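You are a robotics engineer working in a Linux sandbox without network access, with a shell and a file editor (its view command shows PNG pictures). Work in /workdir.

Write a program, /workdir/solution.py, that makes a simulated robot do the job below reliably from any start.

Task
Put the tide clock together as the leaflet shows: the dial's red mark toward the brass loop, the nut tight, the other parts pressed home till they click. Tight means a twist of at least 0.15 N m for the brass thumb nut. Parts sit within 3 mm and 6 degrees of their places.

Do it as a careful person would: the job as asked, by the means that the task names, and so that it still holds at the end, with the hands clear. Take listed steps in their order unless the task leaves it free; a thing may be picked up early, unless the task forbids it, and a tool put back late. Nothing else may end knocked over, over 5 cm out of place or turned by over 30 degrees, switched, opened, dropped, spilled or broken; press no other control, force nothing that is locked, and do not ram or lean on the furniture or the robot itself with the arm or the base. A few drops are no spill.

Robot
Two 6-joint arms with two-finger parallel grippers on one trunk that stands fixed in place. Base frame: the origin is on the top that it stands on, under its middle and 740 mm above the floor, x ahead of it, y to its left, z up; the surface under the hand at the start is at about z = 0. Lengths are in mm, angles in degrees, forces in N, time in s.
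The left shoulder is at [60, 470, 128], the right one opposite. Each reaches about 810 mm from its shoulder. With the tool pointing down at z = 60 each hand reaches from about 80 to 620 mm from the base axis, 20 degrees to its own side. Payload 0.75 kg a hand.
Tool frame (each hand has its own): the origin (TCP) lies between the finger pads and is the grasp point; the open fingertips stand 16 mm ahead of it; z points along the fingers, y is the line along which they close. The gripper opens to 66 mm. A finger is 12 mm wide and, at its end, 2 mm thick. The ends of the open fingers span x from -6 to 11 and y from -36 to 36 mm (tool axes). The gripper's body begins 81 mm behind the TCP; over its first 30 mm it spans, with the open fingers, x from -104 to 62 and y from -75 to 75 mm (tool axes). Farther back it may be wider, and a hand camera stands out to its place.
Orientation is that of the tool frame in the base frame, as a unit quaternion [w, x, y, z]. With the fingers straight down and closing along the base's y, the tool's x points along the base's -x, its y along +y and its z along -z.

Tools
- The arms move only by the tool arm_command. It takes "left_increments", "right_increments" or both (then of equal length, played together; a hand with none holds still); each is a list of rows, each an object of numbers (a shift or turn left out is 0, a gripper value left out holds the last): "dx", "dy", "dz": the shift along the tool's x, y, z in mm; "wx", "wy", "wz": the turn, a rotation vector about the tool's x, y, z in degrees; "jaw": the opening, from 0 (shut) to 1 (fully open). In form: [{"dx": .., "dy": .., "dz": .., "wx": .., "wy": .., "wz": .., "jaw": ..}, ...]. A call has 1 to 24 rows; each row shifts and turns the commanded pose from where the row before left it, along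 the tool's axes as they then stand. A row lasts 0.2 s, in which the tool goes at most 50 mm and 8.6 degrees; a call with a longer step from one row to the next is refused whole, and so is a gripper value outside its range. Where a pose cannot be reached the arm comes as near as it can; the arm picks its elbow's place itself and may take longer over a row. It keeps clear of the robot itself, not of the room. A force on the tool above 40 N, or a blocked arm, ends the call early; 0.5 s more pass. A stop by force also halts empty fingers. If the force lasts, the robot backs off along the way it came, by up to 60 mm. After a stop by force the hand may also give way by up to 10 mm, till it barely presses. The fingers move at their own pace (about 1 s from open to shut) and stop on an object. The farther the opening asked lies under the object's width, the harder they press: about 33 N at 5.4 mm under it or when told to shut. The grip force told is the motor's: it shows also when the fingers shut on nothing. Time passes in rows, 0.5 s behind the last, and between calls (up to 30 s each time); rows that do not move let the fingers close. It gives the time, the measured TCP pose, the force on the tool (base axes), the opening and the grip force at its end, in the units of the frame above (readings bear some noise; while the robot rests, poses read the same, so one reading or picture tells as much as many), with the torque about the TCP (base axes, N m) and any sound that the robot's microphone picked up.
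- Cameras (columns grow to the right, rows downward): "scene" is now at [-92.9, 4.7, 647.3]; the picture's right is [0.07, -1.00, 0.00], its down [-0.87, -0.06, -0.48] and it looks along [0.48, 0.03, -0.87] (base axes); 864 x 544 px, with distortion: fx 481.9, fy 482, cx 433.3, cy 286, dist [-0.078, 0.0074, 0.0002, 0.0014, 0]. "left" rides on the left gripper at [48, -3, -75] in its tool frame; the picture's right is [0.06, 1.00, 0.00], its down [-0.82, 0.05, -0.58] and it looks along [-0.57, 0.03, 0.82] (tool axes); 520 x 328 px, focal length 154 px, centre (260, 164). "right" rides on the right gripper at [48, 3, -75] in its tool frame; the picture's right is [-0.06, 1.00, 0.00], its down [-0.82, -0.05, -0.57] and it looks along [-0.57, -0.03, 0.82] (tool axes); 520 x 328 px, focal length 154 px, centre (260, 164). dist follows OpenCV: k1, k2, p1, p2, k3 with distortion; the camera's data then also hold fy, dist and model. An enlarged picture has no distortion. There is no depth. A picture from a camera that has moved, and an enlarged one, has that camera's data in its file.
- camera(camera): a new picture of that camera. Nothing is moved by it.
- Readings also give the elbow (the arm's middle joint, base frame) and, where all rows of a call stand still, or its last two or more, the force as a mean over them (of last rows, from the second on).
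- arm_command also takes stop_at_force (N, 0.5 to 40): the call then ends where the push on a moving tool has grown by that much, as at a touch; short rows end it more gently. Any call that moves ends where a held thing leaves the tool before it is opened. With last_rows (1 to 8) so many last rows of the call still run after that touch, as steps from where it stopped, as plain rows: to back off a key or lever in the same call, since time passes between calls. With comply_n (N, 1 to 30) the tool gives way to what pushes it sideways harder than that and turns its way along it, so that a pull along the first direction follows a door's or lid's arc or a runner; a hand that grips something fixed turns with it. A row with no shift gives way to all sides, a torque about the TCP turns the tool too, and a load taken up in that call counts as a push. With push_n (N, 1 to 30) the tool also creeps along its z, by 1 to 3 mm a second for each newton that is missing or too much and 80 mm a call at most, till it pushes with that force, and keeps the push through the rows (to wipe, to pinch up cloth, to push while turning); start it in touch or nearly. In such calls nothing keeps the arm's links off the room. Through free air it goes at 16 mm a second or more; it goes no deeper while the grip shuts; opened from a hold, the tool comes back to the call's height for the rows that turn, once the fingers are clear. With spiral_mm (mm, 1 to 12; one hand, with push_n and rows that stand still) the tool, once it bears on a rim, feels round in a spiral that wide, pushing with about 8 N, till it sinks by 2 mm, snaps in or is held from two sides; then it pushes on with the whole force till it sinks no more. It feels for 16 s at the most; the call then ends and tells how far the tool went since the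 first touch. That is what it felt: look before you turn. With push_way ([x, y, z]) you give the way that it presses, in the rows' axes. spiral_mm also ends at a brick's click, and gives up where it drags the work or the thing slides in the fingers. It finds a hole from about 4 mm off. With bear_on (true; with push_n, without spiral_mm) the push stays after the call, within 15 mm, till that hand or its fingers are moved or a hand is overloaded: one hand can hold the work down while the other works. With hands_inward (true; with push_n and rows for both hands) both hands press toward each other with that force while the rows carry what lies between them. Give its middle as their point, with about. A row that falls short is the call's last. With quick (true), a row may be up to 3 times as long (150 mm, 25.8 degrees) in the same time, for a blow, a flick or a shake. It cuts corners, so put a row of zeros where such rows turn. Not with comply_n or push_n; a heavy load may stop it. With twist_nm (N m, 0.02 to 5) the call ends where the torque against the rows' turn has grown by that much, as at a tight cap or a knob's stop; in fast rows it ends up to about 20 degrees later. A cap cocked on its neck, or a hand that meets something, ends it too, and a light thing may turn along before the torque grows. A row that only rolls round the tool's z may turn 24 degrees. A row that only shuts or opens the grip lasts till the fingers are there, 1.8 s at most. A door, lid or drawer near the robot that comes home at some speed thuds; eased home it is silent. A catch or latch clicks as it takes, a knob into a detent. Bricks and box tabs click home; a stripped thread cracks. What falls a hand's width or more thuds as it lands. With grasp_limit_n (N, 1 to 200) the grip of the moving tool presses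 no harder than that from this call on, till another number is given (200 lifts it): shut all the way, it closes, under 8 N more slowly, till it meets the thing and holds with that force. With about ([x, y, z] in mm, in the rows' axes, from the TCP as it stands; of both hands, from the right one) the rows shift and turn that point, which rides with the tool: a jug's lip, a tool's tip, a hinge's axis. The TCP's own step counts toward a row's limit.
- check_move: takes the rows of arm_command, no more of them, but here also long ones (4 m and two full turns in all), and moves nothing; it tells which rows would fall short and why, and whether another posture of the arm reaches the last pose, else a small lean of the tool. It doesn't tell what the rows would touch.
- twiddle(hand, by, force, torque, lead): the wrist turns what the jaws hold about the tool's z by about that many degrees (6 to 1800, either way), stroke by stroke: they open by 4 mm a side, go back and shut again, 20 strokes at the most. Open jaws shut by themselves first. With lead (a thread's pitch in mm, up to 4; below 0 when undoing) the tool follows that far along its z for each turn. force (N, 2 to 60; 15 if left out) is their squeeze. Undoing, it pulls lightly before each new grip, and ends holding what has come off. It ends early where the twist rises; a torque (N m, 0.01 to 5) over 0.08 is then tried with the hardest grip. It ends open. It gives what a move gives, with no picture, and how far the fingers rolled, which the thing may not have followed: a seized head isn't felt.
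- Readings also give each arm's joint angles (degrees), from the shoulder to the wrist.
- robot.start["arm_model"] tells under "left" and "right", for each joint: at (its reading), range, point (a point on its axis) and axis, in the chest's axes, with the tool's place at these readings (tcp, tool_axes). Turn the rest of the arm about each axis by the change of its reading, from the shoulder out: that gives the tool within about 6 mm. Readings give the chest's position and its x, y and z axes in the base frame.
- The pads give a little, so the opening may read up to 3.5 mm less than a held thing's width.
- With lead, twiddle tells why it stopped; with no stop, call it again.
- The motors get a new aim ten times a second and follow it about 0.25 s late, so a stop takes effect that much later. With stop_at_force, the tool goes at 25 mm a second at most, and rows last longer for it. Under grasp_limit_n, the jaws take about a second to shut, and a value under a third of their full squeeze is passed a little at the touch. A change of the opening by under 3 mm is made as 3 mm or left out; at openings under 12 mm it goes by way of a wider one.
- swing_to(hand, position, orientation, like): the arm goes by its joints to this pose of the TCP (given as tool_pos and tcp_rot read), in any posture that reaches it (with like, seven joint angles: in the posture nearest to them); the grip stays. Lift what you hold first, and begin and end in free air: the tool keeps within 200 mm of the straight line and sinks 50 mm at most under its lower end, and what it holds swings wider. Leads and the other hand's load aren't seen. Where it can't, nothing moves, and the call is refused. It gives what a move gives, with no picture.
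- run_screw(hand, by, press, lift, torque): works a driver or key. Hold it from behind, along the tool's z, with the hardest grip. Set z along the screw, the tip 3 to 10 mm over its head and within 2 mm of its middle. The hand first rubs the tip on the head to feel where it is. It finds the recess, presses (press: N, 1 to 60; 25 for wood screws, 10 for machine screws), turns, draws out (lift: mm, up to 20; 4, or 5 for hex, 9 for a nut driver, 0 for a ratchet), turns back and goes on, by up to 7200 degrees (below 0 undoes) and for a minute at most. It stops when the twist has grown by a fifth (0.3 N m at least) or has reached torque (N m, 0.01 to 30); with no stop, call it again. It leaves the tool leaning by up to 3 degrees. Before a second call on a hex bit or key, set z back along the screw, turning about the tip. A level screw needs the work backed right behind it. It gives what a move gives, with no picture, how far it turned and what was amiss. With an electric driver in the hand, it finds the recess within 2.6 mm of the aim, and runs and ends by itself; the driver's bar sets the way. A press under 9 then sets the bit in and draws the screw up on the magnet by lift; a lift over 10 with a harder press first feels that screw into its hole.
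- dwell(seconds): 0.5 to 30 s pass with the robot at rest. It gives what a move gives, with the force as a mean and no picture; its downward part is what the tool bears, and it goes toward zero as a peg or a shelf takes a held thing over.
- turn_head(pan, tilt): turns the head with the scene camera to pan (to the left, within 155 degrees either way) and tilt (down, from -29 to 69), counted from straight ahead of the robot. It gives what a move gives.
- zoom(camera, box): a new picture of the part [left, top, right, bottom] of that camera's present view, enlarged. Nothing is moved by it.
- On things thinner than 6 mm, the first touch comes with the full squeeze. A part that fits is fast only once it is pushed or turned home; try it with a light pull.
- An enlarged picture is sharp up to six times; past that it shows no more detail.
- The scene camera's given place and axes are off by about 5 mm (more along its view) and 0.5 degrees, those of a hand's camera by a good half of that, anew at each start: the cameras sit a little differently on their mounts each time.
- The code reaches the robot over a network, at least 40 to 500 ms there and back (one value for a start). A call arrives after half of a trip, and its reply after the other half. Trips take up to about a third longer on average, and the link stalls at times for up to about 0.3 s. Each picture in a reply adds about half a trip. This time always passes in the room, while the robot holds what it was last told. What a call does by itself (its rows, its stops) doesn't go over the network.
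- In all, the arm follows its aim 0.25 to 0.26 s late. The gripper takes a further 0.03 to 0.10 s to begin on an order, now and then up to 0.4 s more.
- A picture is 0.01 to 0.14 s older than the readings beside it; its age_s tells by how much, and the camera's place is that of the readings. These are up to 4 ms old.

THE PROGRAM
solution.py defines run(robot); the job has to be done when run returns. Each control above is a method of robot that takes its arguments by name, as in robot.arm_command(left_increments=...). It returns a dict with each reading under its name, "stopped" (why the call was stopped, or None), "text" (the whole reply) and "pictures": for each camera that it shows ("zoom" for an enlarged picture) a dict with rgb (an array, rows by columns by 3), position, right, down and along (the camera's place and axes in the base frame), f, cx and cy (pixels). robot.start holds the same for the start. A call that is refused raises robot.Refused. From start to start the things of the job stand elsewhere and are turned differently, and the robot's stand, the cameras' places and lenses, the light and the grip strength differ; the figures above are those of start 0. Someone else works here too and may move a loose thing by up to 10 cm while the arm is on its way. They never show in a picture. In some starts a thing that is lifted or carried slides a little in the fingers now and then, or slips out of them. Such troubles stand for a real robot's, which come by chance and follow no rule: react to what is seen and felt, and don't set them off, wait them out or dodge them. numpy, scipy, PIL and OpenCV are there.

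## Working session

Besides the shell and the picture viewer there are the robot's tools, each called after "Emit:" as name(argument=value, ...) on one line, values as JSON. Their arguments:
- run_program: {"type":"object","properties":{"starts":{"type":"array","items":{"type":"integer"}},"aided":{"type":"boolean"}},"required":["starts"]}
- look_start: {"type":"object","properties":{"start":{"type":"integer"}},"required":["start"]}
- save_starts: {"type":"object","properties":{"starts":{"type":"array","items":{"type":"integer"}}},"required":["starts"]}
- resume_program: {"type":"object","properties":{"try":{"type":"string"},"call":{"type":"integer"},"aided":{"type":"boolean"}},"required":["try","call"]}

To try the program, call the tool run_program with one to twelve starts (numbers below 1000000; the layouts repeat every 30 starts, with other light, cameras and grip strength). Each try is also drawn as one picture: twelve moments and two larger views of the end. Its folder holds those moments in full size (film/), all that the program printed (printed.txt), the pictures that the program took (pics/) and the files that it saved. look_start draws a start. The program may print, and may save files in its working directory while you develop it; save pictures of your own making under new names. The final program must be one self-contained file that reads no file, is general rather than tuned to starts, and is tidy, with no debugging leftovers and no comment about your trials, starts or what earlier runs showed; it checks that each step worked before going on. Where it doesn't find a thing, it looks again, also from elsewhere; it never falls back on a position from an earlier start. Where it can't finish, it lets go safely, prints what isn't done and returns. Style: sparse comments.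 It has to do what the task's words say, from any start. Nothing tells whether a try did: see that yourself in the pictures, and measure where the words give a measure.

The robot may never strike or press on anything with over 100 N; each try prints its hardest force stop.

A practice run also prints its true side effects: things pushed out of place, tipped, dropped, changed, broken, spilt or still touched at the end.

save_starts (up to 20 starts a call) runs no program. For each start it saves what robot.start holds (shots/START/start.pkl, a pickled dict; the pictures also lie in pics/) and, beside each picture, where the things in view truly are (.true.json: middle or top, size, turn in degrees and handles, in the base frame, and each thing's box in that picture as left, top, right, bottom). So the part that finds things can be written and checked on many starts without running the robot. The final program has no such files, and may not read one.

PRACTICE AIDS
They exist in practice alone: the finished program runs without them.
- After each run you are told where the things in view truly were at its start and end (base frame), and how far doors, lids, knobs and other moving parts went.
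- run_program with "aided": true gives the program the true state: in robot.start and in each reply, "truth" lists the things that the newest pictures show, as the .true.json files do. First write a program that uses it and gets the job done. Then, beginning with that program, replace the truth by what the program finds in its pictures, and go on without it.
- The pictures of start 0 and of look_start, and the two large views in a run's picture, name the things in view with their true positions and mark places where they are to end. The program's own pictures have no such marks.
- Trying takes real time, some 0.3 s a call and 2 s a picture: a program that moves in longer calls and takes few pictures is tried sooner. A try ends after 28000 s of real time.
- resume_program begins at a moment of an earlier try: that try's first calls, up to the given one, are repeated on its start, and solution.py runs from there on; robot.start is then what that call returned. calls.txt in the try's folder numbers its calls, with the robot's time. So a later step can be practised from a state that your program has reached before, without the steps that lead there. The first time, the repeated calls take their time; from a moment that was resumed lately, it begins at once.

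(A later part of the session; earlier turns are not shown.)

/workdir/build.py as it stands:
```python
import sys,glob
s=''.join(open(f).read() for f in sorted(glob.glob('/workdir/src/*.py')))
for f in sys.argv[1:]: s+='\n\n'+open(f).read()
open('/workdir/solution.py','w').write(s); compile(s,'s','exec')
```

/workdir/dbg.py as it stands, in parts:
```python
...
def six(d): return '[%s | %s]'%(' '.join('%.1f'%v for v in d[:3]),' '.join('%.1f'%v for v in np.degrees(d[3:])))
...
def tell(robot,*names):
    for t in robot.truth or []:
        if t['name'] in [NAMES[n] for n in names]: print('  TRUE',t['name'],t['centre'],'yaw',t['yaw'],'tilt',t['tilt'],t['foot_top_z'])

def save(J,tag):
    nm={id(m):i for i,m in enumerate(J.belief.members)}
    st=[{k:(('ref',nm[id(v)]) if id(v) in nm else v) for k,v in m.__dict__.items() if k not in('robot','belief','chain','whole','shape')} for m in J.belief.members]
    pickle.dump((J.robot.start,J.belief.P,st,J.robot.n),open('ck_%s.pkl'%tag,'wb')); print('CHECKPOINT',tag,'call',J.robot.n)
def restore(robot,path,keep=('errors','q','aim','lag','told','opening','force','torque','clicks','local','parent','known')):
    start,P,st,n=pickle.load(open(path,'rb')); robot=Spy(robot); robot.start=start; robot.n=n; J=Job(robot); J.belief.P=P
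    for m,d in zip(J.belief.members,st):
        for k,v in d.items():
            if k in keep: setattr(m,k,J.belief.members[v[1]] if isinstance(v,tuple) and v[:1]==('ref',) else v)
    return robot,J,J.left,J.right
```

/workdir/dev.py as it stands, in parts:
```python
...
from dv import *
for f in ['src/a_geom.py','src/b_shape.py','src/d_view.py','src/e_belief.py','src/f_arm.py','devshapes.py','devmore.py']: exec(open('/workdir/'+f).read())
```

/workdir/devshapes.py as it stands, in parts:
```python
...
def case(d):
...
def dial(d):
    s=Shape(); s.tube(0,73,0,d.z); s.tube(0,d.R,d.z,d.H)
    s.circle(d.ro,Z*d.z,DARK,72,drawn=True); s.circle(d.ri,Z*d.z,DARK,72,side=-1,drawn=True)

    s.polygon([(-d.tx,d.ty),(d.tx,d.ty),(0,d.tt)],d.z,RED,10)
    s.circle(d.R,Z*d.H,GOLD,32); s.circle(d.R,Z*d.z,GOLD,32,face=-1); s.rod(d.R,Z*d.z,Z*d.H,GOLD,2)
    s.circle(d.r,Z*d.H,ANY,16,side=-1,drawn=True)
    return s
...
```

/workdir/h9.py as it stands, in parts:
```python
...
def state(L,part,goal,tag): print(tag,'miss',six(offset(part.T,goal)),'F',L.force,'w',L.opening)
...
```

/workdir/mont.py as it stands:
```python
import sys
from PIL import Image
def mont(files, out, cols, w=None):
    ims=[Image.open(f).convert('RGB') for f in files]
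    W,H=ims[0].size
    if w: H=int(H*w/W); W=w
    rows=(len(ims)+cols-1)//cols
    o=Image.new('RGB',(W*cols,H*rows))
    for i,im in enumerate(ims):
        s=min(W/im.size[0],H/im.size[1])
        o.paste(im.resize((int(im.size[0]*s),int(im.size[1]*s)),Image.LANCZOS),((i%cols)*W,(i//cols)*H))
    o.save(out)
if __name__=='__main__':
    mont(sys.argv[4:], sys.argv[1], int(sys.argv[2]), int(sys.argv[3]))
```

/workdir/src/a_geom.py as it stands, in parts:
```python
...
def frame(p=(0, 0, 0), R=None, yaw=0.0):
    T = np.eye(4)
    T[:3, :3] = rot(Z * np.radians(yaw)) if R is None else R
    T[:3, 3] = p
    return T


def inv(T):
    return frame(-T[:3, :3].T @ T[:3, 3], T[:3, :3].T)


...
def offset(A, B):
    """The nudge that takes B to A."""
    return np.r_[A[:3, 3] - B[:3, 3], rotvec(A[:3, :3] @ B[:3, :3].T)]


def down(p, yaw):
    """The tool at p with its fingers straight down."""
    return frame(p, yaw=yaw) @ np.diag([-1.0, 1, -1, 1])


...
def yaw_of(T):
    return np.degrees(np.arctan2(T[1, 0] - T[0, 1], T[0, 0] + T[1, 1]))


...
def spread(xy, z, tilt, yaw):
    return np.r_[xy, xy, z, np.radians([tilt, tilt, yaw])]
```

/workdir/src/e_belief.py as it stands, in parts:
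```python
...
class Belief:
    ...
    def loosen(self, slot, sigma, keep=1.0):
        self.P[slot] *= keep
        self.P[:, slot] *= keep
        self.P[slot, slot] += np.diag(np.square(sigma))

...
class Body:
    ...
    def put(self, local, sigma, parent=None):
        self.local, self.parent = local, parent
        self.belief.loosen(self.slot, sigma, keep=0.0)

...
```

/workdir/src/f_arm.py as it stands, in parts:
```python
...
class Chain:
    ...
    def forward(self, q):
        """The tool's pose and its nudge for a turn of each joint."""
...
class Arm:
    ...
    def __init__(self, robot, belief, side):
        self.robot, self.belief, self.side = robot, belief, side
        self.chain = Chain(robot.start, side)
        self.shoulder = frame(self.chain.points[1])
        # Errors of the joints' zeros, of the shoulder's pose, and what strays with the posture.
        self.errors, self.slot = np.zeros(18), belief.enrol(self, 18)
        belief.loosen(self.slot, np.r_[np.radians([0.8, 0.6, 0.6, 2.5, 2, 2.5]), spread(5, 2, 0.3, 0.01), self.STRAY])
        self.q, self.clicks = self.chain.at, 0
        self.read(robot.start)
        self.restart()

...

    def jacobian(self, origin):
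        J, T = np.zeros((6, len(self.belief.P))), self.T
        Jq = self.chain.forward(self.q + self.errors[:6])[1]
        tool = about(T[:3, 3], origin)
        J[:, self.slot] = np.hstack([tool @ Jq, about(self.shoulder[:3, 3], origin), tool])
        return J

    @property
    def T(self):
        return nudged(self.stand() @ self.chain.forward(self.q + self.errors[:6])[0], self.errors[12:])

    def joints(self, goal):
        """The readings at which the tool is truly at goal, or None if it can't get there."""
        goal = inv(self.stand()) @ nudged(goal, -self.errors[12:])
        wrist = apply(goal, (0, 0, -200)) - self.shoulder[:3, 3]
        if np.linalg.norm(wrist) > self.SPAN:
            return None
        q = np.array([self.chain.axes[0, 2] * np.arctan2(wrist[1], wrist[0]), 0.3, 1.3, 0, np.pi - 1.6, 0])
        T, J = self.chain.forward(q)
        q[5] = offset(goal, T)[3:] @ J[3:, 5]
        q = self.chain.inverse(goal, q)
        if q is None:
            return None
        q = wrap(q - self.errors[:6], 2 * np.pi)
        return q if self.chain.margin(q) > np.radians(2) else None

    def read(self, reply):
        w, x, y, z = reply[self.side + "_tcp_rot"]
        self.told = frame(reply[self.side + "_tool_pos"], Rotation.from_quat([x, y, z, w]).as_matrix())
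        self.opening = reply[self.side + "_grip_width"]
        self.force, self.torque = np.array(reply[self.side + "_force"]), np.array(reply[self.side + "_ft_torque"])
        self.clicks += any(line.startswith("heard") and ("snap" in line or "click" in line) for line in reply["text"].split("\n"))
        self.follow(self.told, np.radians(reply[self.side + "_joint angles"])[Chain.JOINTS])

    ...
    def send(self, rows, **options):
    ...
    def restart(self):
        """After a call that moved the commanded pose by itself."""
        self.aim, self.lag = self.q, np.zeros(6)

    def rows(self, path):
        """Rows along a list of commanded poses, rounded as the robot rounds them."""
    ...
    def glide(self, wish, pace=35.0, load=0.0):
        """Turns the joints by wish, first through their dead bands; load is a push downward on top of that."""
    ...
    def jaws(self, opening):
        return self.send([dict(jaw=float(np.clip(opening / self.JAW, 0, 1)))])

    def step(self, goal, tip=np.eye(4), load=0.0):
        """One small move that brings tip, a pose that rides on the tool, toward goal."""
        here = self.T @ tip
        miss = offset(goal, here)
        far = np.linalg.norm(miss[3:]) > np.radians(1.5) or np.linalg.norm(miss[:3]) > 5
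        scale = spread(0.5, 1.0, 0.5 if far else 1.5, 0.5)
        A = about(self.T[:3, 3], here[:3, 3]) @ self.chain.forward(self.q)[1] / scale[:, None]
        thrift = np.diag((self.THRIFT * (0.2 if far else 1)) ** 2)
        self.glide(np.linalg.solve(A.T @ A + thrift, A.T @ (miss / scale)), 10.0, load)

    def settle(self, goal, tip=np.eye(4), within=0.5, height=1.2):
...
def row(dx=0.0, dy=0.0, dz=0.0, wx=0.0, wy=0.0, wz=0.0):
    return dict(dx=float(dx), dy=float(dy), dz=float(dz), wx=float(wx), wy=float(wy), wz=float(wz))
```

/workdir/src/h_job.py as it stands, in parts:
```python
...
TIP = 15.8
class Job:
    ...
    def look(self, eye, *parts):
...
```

```bash
cd /workdir
python3 - <<'E'
s=open('src/f_arm.py').read()
s=s.replace('''        self.aim, self.lag = self.q, np.zeros(6)

    def rows''','''        strain = self.chain.forward(self.q)[1].T @ np.r_[self.force, 1000 * self.torque] / self.STIFFNESS
        self.aim = self.q - self.lag - strain

    def rows''')
s=s.replace('''"""After a call that moved the commanded pose by itself."""''','''"""Reckons the commanded pose from the force, after a call that moved it by itself."""''')
s=s.replace("self.q, self.clicks = self.chain.at, 0","self.q, self.lag, self.clicks = self.chain.at, np.zeros(6), 0")
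s=s.replace('''    def step(self''','''    def roll(self, angle, pace=24.0, **options):
        """Turns the tool about its z alone."""
        n = int(np.ceil(abs(angle) / pace))
        each = round(angle / n, 2)
        self.aim = self.aim + np.radians(n * each) * np.eye(6)[5]
        return self.send([row(wz=each)] * n, **options)

    def step(self''')
open('src/f_arm.py','w').write(s)
E
cat > e10.py <<'E'
def run(robot):
    robot,J,L,R=restore(robot,'/workdir/runs/017_start0/ck_nut_on.pkl')
    m=J.movement; part=J.nut
    goal=lambda:frame(m.T[:3,3]+Z*29,yaw=yaw_of(part.T))
    print(np.degrees(L.q), L.chain.forward(L.q)[1][:,5], L.chain.forward(L.q)[0][:3,2])
    for i in range(12):
        h=offset(part.T,goal())[2]; room=160-np.degrees(L.q[5]); q0=L.q[5]
        if h>2.2:
            r=L.roll(room,24,twist_nm=.15); print('rolled',np.degrees(L.q[5]-q0),L.torque,L.force,r['stopped'])
        else:
            save(J,'n%d'%i)
            L.glide(np.zeros(6),load=8)
            while L.q[5]<np.radians(155):
                r=L.roll(min(60,160-np.degrees(L.q[5])),3,twist_nm=.2); print('slow',np.degrees(L.q[5]-q0),L.torque,L.force,r['stopped'])
                if r['stopped']: break
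        state(L,part,goal(),'turned')
        L.glide(np.zeros(6)); T=inv(J.case.T)@part.T; L.jaws(38); part.put(frame((*m.local[:2,3],T[2,3])),spread(.2,1,.1,.01),J.case)
        J.belief.loosen(J.case.slot,spread(1,0,0,1)); J.belief.loosen(J.dial.slot,spread(0,0,0,1))
        J.look(L.eye,J.case,J.dial); J.look(L.eye,part); tell(robot,'nut','dial','case'); print('height',part.local[2,3])
        if r['stopped'] and h<=2.2: break
        L.roll(-160-np.degrees(L.q[5]))
        yaw=yaw_of(L.T@np.diag([-1,1,-1,1])); g=lambda:down(part.T[:3,3]+Z*(TIP-1),yaw)
        n=robot.n; ok=L.settle(g(),within=.5); print('at grip',ok,robot.n-n,six(offset(L.T,g())))
        L.jaws(0); part.put(inv(L.T)@part.T,spread(.5,.5,.5,.01),L)
    save(J,'nut_done')
E
python3 build.py dbg.py h9.py e10.py
```

```text
(no output)
```

Emit:
resume_program(try="017_start0", call=203, aided=true)

```text
start 0: the program crashed; ended at 267 s after 2 calls; force stops 0; side effects: tide nut is still touched; picture: runs/019_start0/film.png
truly, at the start (base frame, mm): tide clock case middle [371.0, 64.0, 21.0], turned -87.0 degrees; tide dial middle [378.0, 294.0, 6.0], turned -119.0 degrees; clock cell middle [201.0, 32.0, 7.0], turned 15.0 degrees; clock movement middle [200.0, 293.0, 23.0], turned 37.0 degrees; brass thumb nut middle [216.0, 166.0, 4.0], turned -1.0 degrees; red clock hand middle [118.0, -179.0, 6.0], turned -65.0 degrees; blue clock rim middle [376.0, -156.0, 9.0], turned -80.0 degrees; cell cradle middle [205.0, -65.0, 7.0], turned -90.0 degrees; green hopper middle [405.0, -325.0, 25.0], turned -90.0 degrees; white sleeve middle [310.0, -340.0, 11.0], turned -90.0 degrees; leaflet middle [589.0, 70.0, 133.0], turned -90.0 degrees; grounds tray middle [210.0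, -359.0, 19.0], turned -180.0 degrees; cone burr middle [320.0, -420.0, 13.0], turned -90.0 degrees; ring burr middle [410.0, -420.0, 10.0], turned -90.0 degrees
truly, at the end (base frame, mm): tide clock case middle [372.0, 63.0, 21.0], turned -87.0 degrees; tide dial middle [357.0, 62.0, 35.0], turned -86.0 degrees; clock movement middle [357.0, 62.0, 35.0], turned 3.0 degrees; brass thumb nut middle [357.0, 62.0, 52.0], turned -109.0 degrees; red clock hand middle [118.0, -179.0, 6.0], turned -65.0 degrees; blue clock rim middle [376.0, -156.0, 9.0], turned -80.0 degrees; cell cradle middle [205.0, -65.0, 7.0], turned -90.0 degrees; leaflet middle [589.0, 70.0, 133.0], turned -90.0 degrees; grounds tray middle [210.0, -359.0, 19.0], turned -180.0 degrees; white sleeve middle [310.0, -340.0, 11.0], turned -90.0 degrees; cone burr middle [320.0, -420.0, 13.0], turned -90.0 degrees; green hopper middle [405.0, -325.0, 25.0], turned -90.0 degrees; ring burr middle [410.0, -420.0, 10.0], turned -90.0 degrees; table mill box middle [370.0, -540.0, 95.0], turned -90.0 degrees
[54.6  34.73 69.88 -1.59 76.83 54.02] [ 0.06  0.09  0.   -0.01 -0.04  1.  ] [ 0.01  0.04 -1.  ]
rolled -105.6112080463253 [ 0.03 -0.21  0.05] [-3.5  2.   3.4] None
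turned miss [0.7 0.4 8.1 | 0.5 0.9 -0.0] F [-3.5  2.   3.4] w 26.7
Traceback (most recent call last):
  File "solution.py", line 958, in run
    L.glide(np.zeros(6)); T=inv(J.case.T)@part.T; L.jaws(38); part.put(frame((*m.local[:2,3],T[2,3])),spread(.2,1,.1,.01),J.case)
    ~~~~~~~^^^^^^^^^^^^^
  File "solution.py", line 680, in glide
    if self.send(rows + [row()])["stopped"]:
       ~~~~~~~~~^^^^^^^^^^^^^^^^
  File "solution.py", line 636, in send
    reply = self.robot.arm_command(**{self.side + "_increments": rows[i:i + 24]}, **options)
  File "solution.py", line 873, in f
    o=getattr(s.r,k)(**kw); s.n+=1
Refused: row 1 steps farther than a row can; nothing moved
```

```bash
cd /workdir; cut -c1-200 runs/019_start0/printed.txt
```

```text
[54.6  34.73 69.88 -1.59 76.83 54.02] [ 0.06  0.09  0.   -0.01 -0.04  1.  ] [ 0.01  0.04 -1.  ]
rolled -105.6112080463253 [ 0.03 -0.21  0.05] [-3.5  2.   3.4] None
turned miss [0.7 0.4 8.1 | 0.5 0.9 -0.0] F [-3.5  2.   3.4] w 26.7
Traceback (most recent call last):
  File "solution.py", line 958, in run
    L.glide(np.zeros(6)); T=inv(J.case.T)@part.T; L.jaws(38); part.put(frame((*m.local[:2,3],T[2,3])),spread(.2,1,.1,.01),J.case)
    ~~~~~~~^^^^^^^^^^^^^
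  File "solution.py", line 680, in glide
    if self.send(rows + [row()])["stopped"]:
       ~~~~~~~~~^^^^^^^^^^^^^^^^
  File "solution.py", line 636, in send
    reply = self.robot.arm_command(**{self.side + "_increments": rows[i:i + 24]}, **options)
  File "solution.py", line 873, in f
    o=getattr(s.r,k)(**kw); s.n+=1
Refused: row 1 steps farther than a row can; nothing moved
```

```bash
cd /workdir; python3 - <<'E'
s=open('src/f_arm.py').read()
s=s.replace("self.aim + np.radians(n * each) * np.eye(6)[5]","self.aim + np.radians(n * each) * self.sense * np.eye(6)[5]")
s=s.replace("        self.shoulder = frame(self.chain.points[1])\n","        self.shoulder = frame(self.chain.points[1])\n        self.sense = np.sign(self.chain.axes[5] @ self.chain.tool[:3, 2])\n")
s=s.replace('''    def joints(self''','''    @property
    def twist(self):
        """How far the last joint has rolled the tool about its z."""
        return self.sense * np.degrees(self.q[5])

    def joints(self''')
open('src/f_arm.py','w').write(s)
s=open('e10.py').read()
s=s.replace("np.degrees(L.q[5])","L.twist").replace("L.q[5]<np.radians(155)","L.twist<155")
open('e10.py','w').write(s)
E
python3 build.py dbg.py h9.py e10.py
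```

```text
(no output)
```

Emit:
resume_program(try="017_start0", call=203, aided=true)

```text
start 0: the program ran to its end; ended at 383 s after 69 calls; force stops 0; side effects: none; picture: runs/020_start0/film.png
truly, at the start (base frame, mm): tide clock case middle [371.0, 64.0, 21.0], turned -87.0 degrees; tide dial middle [378.0, 294.0, 6.0], turned -119.0 degrees; clock cell middle [201.0, 32.0, 7.0], turned 15.0 degrees; clock movement middle [200.0, 293.0, 23.0], turned 37.0 degrees; brass thumb nut middle [216.0, 166.0, 4.0], turned -1.0 degrees; red clock hand middle [118.0, -179.0, 6.0], turned -65.0 degrees; blue clock rim middle [376.0, -156.0, 9.0], turned -80.0 degrees; cell cradle middle [205.0, -65.0, 7.0], turned -90.0 degrees; green hopper middle [405.0, -325.0, 25.0], turned -90.0 degrees; white sleeve middle [310.0, -340.0, 11.0], turned -90.0 degrees; leaflet middle [589.0, 70.0, 133.0], turned -90.0 degrees; grounds tray middle [210.0, -359.0, 19.0], turned -180.0 degrees; cone burr middle [320.0, -420.0, 13.0], turned -90.0 degrees; ring burr middle [410.0, -420.0, 10.0], turned -90.0 degrees
truly, at the end (base frame, mm): tide clock case middle [381.0, 53.0, 21.0], turned -120.0 degrees; tide dial middle [367.0, 60.0, 35.0], turned -119.0 degrees; clock movement middle [368.0, 60.0, 35.0], turned -30.0 degrees; brass thumb nut middle [368.0, 60.0, 45.0], turned -64.0 degrees; red clock hand middle [118.0, -179.0, 6.0], turned -65.0 degrees; blue clock rim middle [376.0, -156.0, 9.0], turned -80.0 degrees; cell cradle middle [205.0, -65.0, 7.0], turned -90.0 degrees; leaflet middle [589.0, 70.0, 133.0], turned -90.0 degrees; grounds tray middle [210.0, -359.0, 19.0], turned -180.0 degrees; white sleeve middle [310.0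, -340.0, 11.0], turned -90.0 degrees; cone burr middle [320.0, -420.0, 13.0], turned -90.0 degrees; green hopper middle [405.0, -325.0, 25.0], turned -90.0 degrees; ring burr middle [410.0, -420.0, 10.0], turned -90.0 degrees; table mill box middle [370.0, -540.0, 95.0], turned -90.0 degrees
0, 41.0]
  TRUE tide dial [356.0, 68.0, 35.0] yaw -98.0 tilt 0 [29.0, 41.0]
  TRUE brass thumb nut [356.0, 68.0, 47.0] yaw -51.0 tilt 0 [43.0, 51.0]
height 43.688764215516365
at grip True 1 [0.2 -0.1 -0.1 | 0.2 0.4 0.1]
rolled -318.2405980031957 [-0.09 -0.07  0.02] [-0.3  0.  -0.2] None
turned miss [-0.3 0.3 2.8 | 0.5 -0.3 -0.0] F [-0.3  0.  -0.2] w 26.7
  look 16 left case sup 1.00 n 68 chi 1 [-0.5 0.7 0.1 | 0.1 0.0 0.0] 
  look 17 left dial sup 0.89 n 115 chi 12 [-0.1 0.1 0.1 | -0.0 -0.1 -6.7] 
  look 18 left nut sup 0.78 n 96 chi 1 [-0.0 0.1 -0.2 | -0.0 -0.0 0.0] 
  TRUE tide clock case [371.0, 66.0, 21.0] yaw -98.0 tilt 0 [0.0, 41.0]
  TRUE tide dial [355.0, 68.0, 35.0] yaw -97.0 tilt 0 [29.0, 41.0]
  TRUE brass thumb nut [356.0, 68.0, 46.0] yaw -10.0 tilt 0 [42.0, 50.0]
height 42.54597704958741
at grip True 5 [-0.3 0.5 0.2 | 0.2 -0.2 -0.1]
rolled -319.06171257363286 [-0.16  0.13  0.08] [ 0.8 -1.9 -0.4] None
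turned miss [1.1 1.8 1.2 | 0.0 -0.2 -0.0] F [ 0.8 -1.9 -0.4] w 26.7
  look 19 left case sup 1.00 n 66 chi 4 [1.1 1.8 -0.0 | 0.1 0.1 0.0] 
  look 20 left dial sup 0.89 n 108 chi 2 [-0.0 0.0 0.0 | -0.0 -0.0 -1.8] 
  look 21 left nut sup 0.80 n 96 chi 1 [0.0 0.0 0.2 | -0.0 -0.0 0.0] 
  TRUE tide clock case [372.0, 67.0, 21.0] yaw -100.0 tilt 0 [0.0, 41.0]
  TRUE tide dial [357.0, 70.0, 35.0] yaw -98.0 tilt 0 [29.0, 41.0]
  TRUE brass thumb nut [357.0, 70.0, 45.0] yaw 31.0 tilt 0 [41.0, 49.0]
height 41.528054417067295
at grip True 2 [0.1 -0.1 0.3 | -0.0 -0.4 0.1]
CHECKPOINT n7 call 264
slow -59.23659121301095 [-0.08 -0.06  0.26] [ 0.5 -1.1  5. ] None
slow -118.78310337645567 [0.02 0.04 0.51] [-0.5 -1.2  7.6] None
  >> 268 arm_command stopped in row 20 (left hand): the held thing left the tool; the commanded pose is now the measured one
slow -179.25276980578252 [ 0.05  0.05 -0.06] [-0.3 -1.2  4.9] stopped in row 20 (left hand): the held thing left the tool; the commanded pose is now the measured one
turned miss [3.7 7.4 -0.6 | 0.9 -0.6 -0.0] F [-0.3 -1.2  4.9] w 0.0
  look 22 left case sup 0.34 n 77 chi 24 [4.2 -3.5 -0.0 | -0.1 -0.0 -0.0] BAD
  look 23 left dial sup 0.08 n 66 chi 33 [4.0 -4.8 -0.1 | -0.0 -0.1 0.1] BAD
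  look 24 left nut sup 0.19 n 77 chi 29 [5.7 -2.0 0.5 | 0.0 0.0 0.0] BAD
  TRUE tide clock case [381.0, 53.0, 21.0] yaw -120.0 tilt 0 [0.0, 41.0]
  TRUE tide dial [367.0, 60.0, 35.0] yaw -119.0 tilt 0 [29.0, 41.0]
  TRUE brass thumb nut [368.0, 60.0, 45.0] yaw -64.0 tilt 0 [41.0, 49.0]
height 39.95113476868554
CHECKPOINT nut_done call 272
```

```bash
cd /workdir; cut -c1-200 runs/020_start0/printed.txt | grep -v "TRUE tide"
```

```text
[54.6  34.73 69.88 -1.59 76.83 54.02] [ 0.06  0.09  0.   -0.01 -0.04  1.  ] [ 0.01  0.04 -1.  ]
rolled -213.9005077531678 [ 0.16 -0.23  0.05] [-1.5 -0.9  3.5] None
turned miss [0.8 -0.7 7.5 | 0.5 0.9 -0.0] F [-1.5 -0.9  3.5] w 26.7
  look 1 left case sup 1.00 n 76 chi 1 [0.9 -0.3 -0.1 | 0.1 -0.0 -0.0] 
  look 2 left dial sup 0.90 n 129 chi 0 [-0.1 -0.0 0.0 | -0.0 -0.1 0.0] 
  look 3 left nut sup 0.85 n 104 chi 3 [-0.2 -0.0 0.1 | -0.1 -0.0 -0.0] 
  TRUE brass thumb nut [357.0, 62.0, 52.0] yaw 143.0 tilt 0 [48.0, 56.0]
height 47.85180276153347
at grip True 1 [0.4 -0.1 -0.2 | 0.8 0.8 0.2]
rolled -318.78368892541675 [ 0.08 -0.01  0.05] [-0.2 -0.5  2.7] None
turned miss [-0.4 0.6 6.7 | 0.9 -0.4 -0.0] F [-0.2 -0.5  2.7] w 26.1
  look 4 left case sup 1.00 n 68 chi 1 [-0.4 0.5 0.1 | 0.0 0.0 0.0] 
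  look 5 left dial sup 0.90 n 124 chi 1 [-0.1 0.0 0.1 | -0.0 -0.1 -0.7] 
  look 6 left nut sup 0.86 n 100 chi 4 [-0.1 0.1 -0.1 | -0.1 -0.1 -0.0] 
  TRUE brass thumb nut [356.0, 63.0, 51.0] yaw -172.0 tilt 0 [47.0, 55.0]
height 46.85165705001925
at grip True 0 [0.4 -0.2 -0.0 | 1.0 0.5 -0.0]
rolled -319.1525379181633 [ 0.16 -0.08  0.06] [ 0.3 -3.3 -1.2] None
turned miss [1.1 -0.2 6.1 | 0.6 -0.9 0.0] F [ 0.3 -3.3 -1.2] w 26.4
  look 7 left case sup 1.00 n 69 chi 1 [0.6 0.1 -0.0 | 0.0 0.0 0.0] 
  look 8 left dial sup 0.90 n 121 chi 3 [-0.0 -0.0 0.0 | -0.0 -0.0 -2.4] 
  look 9 left nut sup 0.79 n 97 chi 4 [-0.1 0.0 -0.5 | -0.1 -0.0 -0.0] 
  TRUE brass thumb nut [357.0, 63.0, 50.0] yaw -134.0 tilt 0 [46.0, 54.0]
height 45.76750538389308
at grip True 2 [0.4 -0.2 0.5 | 1.0 0.4 0.2]
rolled -319.0304353475188 [ 0.11 -0.15  0.02] [ 0.7 -0.7 -0.4] None
turned miss [-0.6 1.3 4.8 | 0.8 -0.7 -0.0] F [ 0.7 -0.7 -0.4] w 26.7
  look 10 left case sup 1.00 n 68 chi 1 [-0.6 1.1 -0.0 | 0.1 0.0 0.0] 
  look 11 left dial sup 0.89 n 119 chi 1 [-0.1 0.0 0.1 | -0.0 -0.0 -0.8] 
  look 12 left nut sup 0.80 n 97 chi 1 [-0.1 0.0 -0.3 | -0.0 -0.0 0.0] 
  TRUE brass thumb nut [357.0, 64.0, 48.0] yaw -93.0 tilt 0 [44.0, 52.0]
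height 44.746431224597366
at grip True 1 [0.3 -0.4 -0.9 | 0.2 0.3 0.1]
rolled -318.80882221754024 [ 0.04 -0.03  0.  ] [ 1.8 -2.6 -1.7] None
turned miss [-0.1 3.2 4.1 | 0.4 0.4 0.0] F [ 1.8 -2.6 -1.7] w 26.1
  look 13 left case sup 1.00 n 67 chi 12 [0.2 3.8 -0.0 | 0.1 0.0 -0.0] 
  look 14 left dial sup 0.67 n 121 chi 2 [-0.0 0.1 -0.0 | -0.1 -0.0 -0.3] 
  look 15 left nut sup 0.80 n 97 chi 2 [-0.0 -0.0 0.0 | -0.0 -0.0 -0.0] 
  TRUE brass thumb nut [356.0, 68.0, 47.0] yaw -51.0 tilt 0 [43.0, 51.0]
height 43.688764215516365
at grip True 1 [0.2 -0.1 -0.1 | 0.2 0.4 0.1]
rolled -318.2405980031957 [-0.09 -0.07  0.02] [-0.3  0.  -0.2] None
turned miss [-0.3 0.3 2.8 | 0.5 -0.3 -0.0] F [-0.3  0.  -0.2] w 26.7
  look 16 left case sup 1.00 n 68 chi 1 [-0.5 0.7 0.1 | 0.1 0.0 0.0] 
  look 17 left dial sup 0.89 n 115 chi 12 [-0.1 0.1 0.1 | -0.0 -0.1 -6.7] 
  look 18 left nut sup 0.78 n 96 chi 1 [-0.0 0.1 -0.2 | -0.0 -0.0 0.0] 
  TRUE brass thumb nut [356.0, 68.0, 46.0] yaw -10.0 tilt 0 [42.0, 50.0]
height 42.54597704958741
at grip True 5 [-0.3 0.5 0.2 | 0.2 -0.2 -0.1]
rolled -319.06171257363286 [-0.16  0.13  0.08] [ 0.8 -1.9 -0.4] None
turned miss [1.1 1.8 1.2 | 0.0 -0.2 -0.0] F [ 0.8 -1.9 -0.4] w 26.7
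  look 19 left case sup 1.00 n 66 chi 4 [1.1 1.8 -0.0 | 0.1 0.1 0.0] 
  look 20 left dial sup 0.89 n 108 chi 2 [-0.0 0.0 0.0 | -0.0 -0.0 -1.8] 
  look 21 left nut sup 0.80 n 96 chi 1 [0.0 0.0 0.2 | -0.0 -0.0 0.0] 
  TRUE brass thumb nut [357.0, 70.0, 45.0] yaw 31.0 tilt 0 [41.0, 49.0]
height 41.528054417067295
at grip True 2 [0.1 -0.1 0.3 | -0.0 -0.4 0.1]
CHECKPOINT n7 call 264
slow -59.23659121301095 [-0.08 -0.06  0.26] [ 0.5 -1.1  5. ] None
slow -118.78310337645567 [0.02 0.04 0.51] [-0.5 -1.2  7.6] None
  >> 268 arm_command stopped in row 20 (left hand): the held thing left the tool; the commanded pose is now the measured one
slow -179.25276980578252 [ 0.05  0.05 -0.06] [-0.3 -1.2  4.9] stopped in row 20 (left hand): the held thing left the tool; the commanded pose is now the measured one
turned miss [3.7 7.4 -0.6 | 0.9 -0.6 -0.0] F [-0.3 -1.2  4.9] w 0.0
  look 22 left case sup 0.34 n 77 chi 24 [4.2 -3.5 -0.0 | -0.1 -0.0 -0.0] BAD
  look 23 left dial sup 0.08 n 66 chi 33 [4.0 -4.8 -0.1 | -0.0 -0.1 0.1] BAD
  look 24 left nut sup 0.19 n 77 chi 29 [5.7 -2.0 0.5 | 0.0 0.0 0.0] BAD
  TRUE brass thumb nut [368.0, 60.0, 45.0] yaw -64.0 tilt 0 [41.0, 49.0]
height 39.95113476868554
CHECKPOINT nut_done call 272
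```

```bash
cd /workdir
cat > e10.py <<'E'
def run(robot):
    robot,J,L,R=restore(robot,'/workdir/runs/020_start0/ck_n7.pkl')
    m=J.movement; part=J.nut
    T=inv(J.case.T)@part.T; L.jaws(38); part.put(frame((*m.local[:2,3],T[2,3])),spread(.2,1,.1,.01),J.case)
    J.look(L.eye,J.case,J.dial); J.look(L.eye,part)
    yaw=yaw_of(L.T@np.diag([-1,1,-1,1])); g=lambda:down(part.T[:3,3]+Z*(TIP-4.5),yaw)
    L.settle(g(),within=.5); print(six(offset(L.T,g()))); L.jaws(0); part.put(inv(L.T)@part.T,spread(.5,.5,.5,.01),L)
    L.glide(np.zeros(6),load=10); q0=L.twist
    def show():
        robot.camera(camera='left'); t={t['name']:t for t in robot.truth}
        print('twist %.1f'%(L.twist-q0),L.torque,L.force,'w',L.opening,'z %.1f'%L.T[2,3],[(t[n]['yaw'],t[n]['centre'][:2]) for n in('tide clock case','tide dial','brass thumb nut') if n in t])
    show()
    for i in range(20):
        L.roll(6); show()
        if L.torque[2]>.42: break
    for i in range(14): L.roll(-4); show()
E
python3 build.py dbg.py h9.py e10.py
```

```text
(no output)
```

Emit:
resume_program(try="020_start0", call=264, aided=true)

```text
start 0: the program ran to its end; ended at 424 s after 86 calls; force stops 0; side effects: tide nut is still touched; picture: runs/021_start0/film.png
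truly, at the start (base frame, mm): tide clock case middle [371.0, 64.0, 21.0], turned -87.0 degrees; tide dial middle [378.0, 294.0, 6.0], turned -119.0 degrees; clock cell middle [201.0, 32.0, 7.0], turned 15.0 degrees; clock movement middle [200.0, 293.0, 23.0], turned 37.0 degrees; brass thumb nut middle [216.0, 166.0, 4.0], turned -1.0 degrees; red clock hand middle [118.0, -179.0, 6.0], turned -65.0 degrees; blue clock rim middle [376.0, -156.0, 9.0], turned -80.0 degrees; cell cradle middle [205.0, -65.0, 7.0], turned -90.0 degrees; green hopper middle [405.0, -325.0, 25.0], turned -90.0 degrees; white sleeve middle [310.0, -340.0, 11.0], turned -90.0 degrees; leaflet middle [589.0, 70.0, 133.0], turned -90.0 degrees; grounds tray middle [210.0, -359.0, 19.0], turned -180.0 degrees; cone burr middle [320.0, -420.0, 13.0], turned -90.0 degrees; ring burr middle [410.0, -420.0, 10.0], turned -90.0 degrees
truly, at the end (base frame, mm): tide clock case middle [384.0, 61.0, 21.0], turned -98.0 degrees; tide dial middle [368.0, 63.0, 35.0], turned -97.0 degrees; clock movement middle [369.0, 63.0, 35.0], turned -8.0 degrees; brass thumb nut middle [369.0, 63.0, 45.0], turned -35.0 degrees; red clock hand middle [118.0, -179.0, 6.0], turned -65.0 degrees; blue clock rim middle [376.0, -156.0, 9.0], turned -80.0 degrees; cell cradle middle [205.0, -65.0, 7.0], turned -90.0 degrees; leaflet middle [589.0, 70.0, 133.0], turned -90.0 degrees; grounds tray middle [210.0, -359.0, 19.0], turned -180.0 degrees; white sleeve middle [310.0, -340.0, 11.0], turned -90.0 degrees; cone burr middle [320.0, -420.0, 13.0], turned -90.0 degrees; green hopper middle [405.0, -325.0, 25.0], turned -90.0 degrees; ring burr middle [410.0, -420.0, 10.0], turned -90.0 degrees; table mill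 box middle [370.0, -540.0, 95.0], turned -90.0 degrees
.3 z 50.5 [(-100.0, [373.0, 66.0]), (-99.0, [358.0, 69.0]), (-36.0, [359.0, 69.0])]
twist 107.6 [ 0.11 -0.1   0.15] [-8.3  6.6  9.7] w 23.1 z 50.0 [(-100.0, [374.0, 66.0]), (-99.0, [359.0, 68.0]), (-36.0, [359.0, 69.0])]
twist 113.2 [ 0.12 -0.06  0.21] [-6.   5.6 12.8] w 22.2 z 49.5 [(-100.0, [376.0, 65.0]), (-99.0, [360.0, 67.0]), (-36.0, [361.0, 67.0])]
twist 119.1 [ 0.   -0.07  0.32] [-7.9  6.7  9. ] w 13.2 z 47.2 [(-98.0, [381.0, 62.0]), (-97.0, [366.0, 64.0]), (-35.0, [366.0, 65.0])]
twist 116.5 [ 0.31 -0.15  0.05] [-7.1  4.5  6.1] w 0.0 z 47.6 [(-98.0, [384.0, 61.0]), (-97.0, [368.0, 63.0]), (-35.0, [369.0, 63.0])]
  >> 325 arm_command stopped in row 1 (left hand): the held thing left the tool; the commanded pose is now the measured one
twist 116.4 [ 0.   -0.01  0.01] [-0.1  0.3  3.7] w 0.0 z 47.5 [(-98.0, [384.0, 61.0]), (-97.0, [368.0, 63.0]), (-35.0, [369.0, 63.0])]
twist 113.0 [ 0.07  0.02 -0.07] [ 0.6 -1.9  3.3] w 0.0 z 47.3 [(-98.0, [384.0, 61.0]), (-97.0, [368.0, 63.0]), (-35.0, [369.0, 63.0])]
twist 108.7 [ 0.    0.01 -0.02] [-0.4 -1.3  2. ] w 0.0 z 47.3 [(-98.0, [384.0, 61.0]), (-97.0, [368.0, 63.0]), (-35.0, [369.0, 63.0])]
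twist 104.7 [ 0.02  0.02 -0.04] [ 1.3 -1.9  2.4] w 0.0 z 47.3 [(-98.0, [384.0, 61.0]), (-97.0, [368.0, 63.0]), (-35.0, [369.0, 63.0])]
twist 101.0 [ 0.07  0.02 -0.04] [ 0.9 -2.5  3.8] w 0.0 z 47.3 [(-98.0, [384.0, 61.0]), (-97.0, [368.0, 63.0]), (-35.0, [369.0, 63.0])]
twist 96.8 [ 0.04  0.   -0.08] [ 0.1 -2.7  1.9] w 0.0 z 47.3 [(-98.0, [384.0, 61.0]), (-97.0, [368.0, 63.0]), (-35.0, [369.0, 63.0])]
twist 92.7 [ 0.08  0.02 -0.03] [ 0.1 -1.8  0.6] w 0.0 z 47.7 [(-98.0, [384.0, 61.0]), (-97.0, [368.0, 63.0]), (-35.0, [369.0, 63.0])]
twist 89.1 [ 0.02  0.02 -0.05] [-0.6 -1.4  1.6] w 0.0 z 47.2 [(-98.0, [384.0, 61.0]), (-97.0, [368.0, 63.0]), (-35.0, [369.0, 63.0])]
twist 84.9 [ 0.05  0.   -0.06] [-0.5 -1.4  0.5] w 0.0 z 47.4 [(-98.0, [384.0, 61.0]), (-97.0, [368.0, 63.0]), (-35.0, [369.0, 63.0])]
twist 80.9 [ 0.05  0.03 -0.03] [-1.5  0.5 -0.4] w 0.0 z 47.5 [(-98.0, [384.0, 61.0]), (-97.0, [368.0, 63.0]), (-35.0, [369.0, 63.0])]
twist 76.8 [-0.03  0.   -0.06] [-0.8  0.1  0.4] w 0.0 z 47.6 [(-98.0, [384.0, 61.0]), (-97.0, [368.0, 63.0]), (-35.0, [369.0, 63.0])]
twist 73.1 [ 0.03  0.02 -0.05] [-1.8  0.6 -0.7] w 0.0 z 47.7 [(-98.0, [384.0, 61.0]), (-97.0, [368.0, 63.0]), (-35.0, [369.0, 63.0])]
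twist 68.8 [ 0.05  0.01 -0.07] [-1.5  0.9  0.6] w 0.0 z 47.8 [(-98.0, [384.0, 61.0]), (-97.0, [368.0, 63.0]), (-35.0, [369.0, 63.0])]
```

```bash
cd /workdir; cut -c1-200 runs/021_start0/printed.txt | grep -v "TRUE tide"
```

```text
  look 1 left case sup 0.62 n 104 chi 2 [0.1 0.1 0.1 | 0.1 0.0 -0.8] 
  look 2 left dial sup 0.89 n 114 chi 0 [-0.0 -0.0 0.0 | -0.0 -0.0 0.1] 
  look 3 left nut sup 0.82 n 97 chi 6 [-0.1 -0.1 -0.1 | -0.1 -0.0 0.0] 
[0.1 -0.1 0.1 | -0.3 -0.4 0.0]
twist 0.0 [0.07 0.15 0.02] [ 0.7 -1.8 12. ] w 26.1 z 52.6 [(-100.0, [372.0, 67.0]), (-98.0, [357.0, 70.0]), (32.0, [357.0, 70.0])]
twist 5.7 [-0.01  0.01  0.05] [-0.4  0.5 11. ] w 26.1 z 52.6 [(-100.0, [372.0, 67.0]), (-98.0, [357.0, 70.0]), (26.0, [357.0, 70.0])]
twist 11.6 [0.   0.04 0.05] [-0.9  0.1 10.1] w 26.1 z 52.5 [(-100.0, [372.0, 67.0]), (-98.0, [357.0, 70.0]), (20.0, [357.0, 70.0])]
twist 17.5 [-0.06  0.15  0.04] [-1.4  1.2  9.1] w 26.1 z 52.5 [(-100.0, [372.0, 67.0]), (-98.0, [357.0, 70.0]), (14.0, [357.0, 70.0])]
twist 23.3 [-0.06  0.11  0.08] [ 0.4 -0.5 10.2] w 26.1 z 52.5 [(-100.0, [372.0, 67.0]), (-98.0, [357.0, 70.0]), (8.0, [357.0, 70.0])]
twist 29.3 [-0.03  0.19  0.09] [ 0.4 -0.7 10.7] w 26.1 z 52.4 [(-100.0, [372.0, 67.0]), (-98.0, [357.0, 70.0]), (2.0, [357.0, 70.0])]
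twist 35.3 [-0.01  0.14  0.07] [-1.5  0.1  9.2] w 26.1 z 52.5 [(-100.0, [372.0, 67.0]), (-98.0, [357.0, 70.0]), (-4.0, [357.0, 70.0])]
twist 41.4 [0.   0.15 0.08] [-0.6  0.8 10.6] w 26.1 z 52.6 [(-100.0, [372.0, 67.0]), (-98.0, [357.0, 70.0]), (-10.0, [357.0, 70.0])]
twist 47.2 [-0.05  0.1   0.13] [-2.2  0.7  7.9] w 26.1 z 52.5 [(-100.0, [372.0, 67.0]), (-98.0, [357.0, 70.0]), (-16.0, [357.0, 70.0])]
twist 53.1 [-0.13 -0.01  0.19] [-2.1  2.6  7.3] w 26.1 z 52.5 [(-100.0, [372.0, 67.0]), (-98.0, [357.0, 70.0]), (-22.0, [357.0, 70.0])]
twist 59.3 [0.1  0.1  0.24] [-0.2 -0.2 11.9] w 26.1 z 52.5 [(-100.0, [372.0, 67.0]), (-98.0, [357.0, 70.0]), (-28.0, [357.0, 70.0])]
twist 65.5 [0.07 0.07 0.35] [-1.8  0.6  9.5] w 26.1 z 52.3 [(-100.0, [372.0, 67.0]), (-99.0, [357.0, 70.0]), (-32.0, [357.0, 70.0])]
twist 70.9 [0.01 0.04 0.38] [-3.1  0.4  8.8] w 26.1 z 52.0 [(-100.0, [372.0, 67.0]), (-99.0, [357.0, 70.0]), (-35.0, [357.0, 70.0])]
twist 77.1 [0.09 0.04 0.35] [-3.   1.6 11.3] w 26.4 z 51.6 [(-100.0, [372.0, 67.0]), (-99.0, [357.0, 70.0]), (-35.0, [357.0, 70.0])]
twist 83.5 [0.13 0.02 0.17] [-6.3  3.8  9.2] w 25.8 z 51.5 [(-100.0, [372.0, 67.0]), (-99.0, [357.0, 70.0]), (-35.0, [357.0, 70.0])]
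twist 88.9 [0.04 0.03 0.33] [-6.2  4.1 10.1] w 25.5 z 51.2 [(-100.0, [372.0, 67.0]), (-99.0, [357.0, 70.0]), (-36.0, [357.0, 70.0])]
twist 95.3 [0.12 0.05 0.25] [-7.2  5.1  9.2] w 25.2 z 51.0 [(-100.0, [372.0, 67.0]), (-99.0, [357.0, 70.0]), (-36.0, [357.0, 70.0])]
twist 101.6 [0.1  0.   0.15] [-6.9  5.  11.7] w 24.3 z 50.5 [(-100.0, [373.0, 66.0]), (-99.0, [358.0, 69.0]), (-36.0, [359.0, 69.0])]
twist 107.6 [ 0.11 -0.1   0.15] [-8.3  6.6  9.7] w 23.1 z 50.0 [(-100.0, [374.0, 66.0]), (-99.0, [359.0, 68.0]), (-36.0, [359.0, 69.0])]
twist 113.2 [ 0.12 -0.06  0.21] [-6.   5.6 12.8] w 22.2 z 49.5 [(-100.0, [376.0, 65.0]), (-99.0, [360.0, 67.0]), (-36.0, [361.0, 67.0])]
twist 119.1 [ 0.   -0.07  0.32] [-7.9  6.7  9. ] w 13.2 z 47.2 [(-98.0, [381.0, 62.0]), (-97.0, [366.0, 64.0]), (-35.0, [366.0, 65.0])]
twist 116.5 [ 0.31 -0.15  0.05] [-7.1  4.5  6.1] w 0.0 z 47.6 [(-98.0, [384.0, 61.0]), (-97.0, [368.0, 63.0]), (-35.0, [369.0, 63.0])]
  >> 325 arm_command stopped in row 1 (left hand): the held thing left the tool; the commanded pose is now the measured one
twist 116.4 [ 0.   -0.01  0.01] [-0.1  0.3  3.7] w 0.0 z 47.5 [(-98.0, [384.0, 61.0]), (-97.0, [368.0, 63.0]), (-35.0, [369.0, 63.0])]
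twist 113.0 [ 0.07  0.02 -0.07] [ 0.6 -1.9  3.3] w 0.0 z 47.3 [(-98.0, [384.0, 61.0]), (-97.0, [368.0, 63.0]), (-35.0, [369.0, 63.0])]
twist 108.7 [ 0.    0.01 -0.02] [-0.4 -1.3  2. ] w 0.0 z 47.3 [(-98.0, [384.0, 61.0]), (-97.0, [368.0, 63.0]), (-35.0, [369.0, 63.0])]
twist 104.7 [ 0.02  0.02 -0.04] [ 1.3 -1.9  2.4] w 0.0 z 47.3 [(-98.0, [384.0, 61.0]), (-97.0, [368.0, 63.0]), (-35.0, [369.0, 63.0])]
twist 101.0 [ 0.07  0.02 -0.04] [ 0.9 -2.5  3.8] w 0.0 z 47.3 [(-98.0, [384.0, 61.0]), (-97.0, [368.0, 63.0]), (-35.0, [369.0, 63.0])]
twist 96.8 [ 0.04  0.   -0.08] [ 0.1 -2.7  1.9] w 0.0 z 47.3 [(-98.0, [384.0, 61.0]), (-97.0, [368.0, 63.0]), (-35.0, [369.0, 63.0])]
twist 92.7 [ 0.08  0.02 -0.03] [ 0.1 -1.8  0.6] w 0.0 z 47.7 [(-98.0, [384.0, 61.0]), (-97.0, [368.0, 63.0]), (-35.0, [369.0, 63.0])]
twist 89.1 [ 0.02  0.02 -0.05] [-0.6 -1.4  1.6] w 0.0 z 47.2 [(-98.0, [384.0, 61.0]), (-97.0, [368.0, 63.0]), (-35.0, [369.0, 63.0])]
twist 84.9 [ 0.05  0.   -0.06] [-0.5 -1.4  0.5] w 0.0 z 47.4 [(-98.0, [384.0, 61.0]), (-97.0, [368.0, 63.0]), (-35.0, [369.0, 63.0])]
twist 80.9 [ 0.05  0.03 -0.03] [-1.5  0.5 -0.4] w 0.0 z 47.5 [(-98.0, [384.0, 61.0]), (-97.0, [368.0, 63.0]), (-35.0, [369.0, 63.0])]
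twist 76.8 [-0.03  0.   -0.06] [-0.8  0.1  0.4] w 0.0 z 47.6 [(-98.0, [384.0, 61.0]), (-97.0, [368.0, 63.0]), (-35.0, [369.0, 63.0])]
twist 73.1 [ 0.03  0.02 -0.05] [-1.8  0.6 -0.7] w 0.0 z 47.7 [(-98.0, [384.0, 61.0]), (-97.0, [368.0, 63.0]), (-35.0, [369.0, 63.0])]
twist 68.8 [ 0.05  0.01 -0.07] [-1.5  0.9  0.6] w 0.0 z 47.8 [(-98.0, [384.0, 61.0]), (-97.0, [368.0, 63.0]), (-35.0, [369.0, 63.0])]
```

```bash
cd /workdir
python3 mont.py v/m.png 4 500 $(for i in $(seq 0 19); do echo shots/$i/pics/000_scene.png; done); sed -n '265,300p' runs/021_start0/calls.txt | cut -c1-120
```

```text
265 362.0 s arm_command
266 362.2 s zoom
267 362.6 s zoom
268 364.1 s arm_command
269 365.4 s arm_command
270 366.8 s arm_command
271 368.1 s arm_command
272 369.4 s arm_command
273 370.7 s arm_command
274 372.0 s arm_command
275 373.4 s arm_command
276 374.7 s arm_command
277 376.0 s arm_command
278 377.3 s arm_command
279 378.6 s arm_command
280 379.9 s arm_command
281 381.3 s arm_command
282 381.5 s camera
283 382.5 s arm_command
284 382.7 s camera
285 383.7 s arm_command
286 383.9 s camera
287 384.9 s arm_command
288 385.1 s camera
289 386.2 s arm_command
290 386.4 s camera
291 387.4 s arm_command
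292 387.6 s camera
293 388.6 s arm_command
294 388.9 s camera
295 389.9 s arm_command
296 390.1 s camera
297 391.1 s arm_command
298 391.3 s camera
299 392.3 s arm_command
300 392.6 s camera
```

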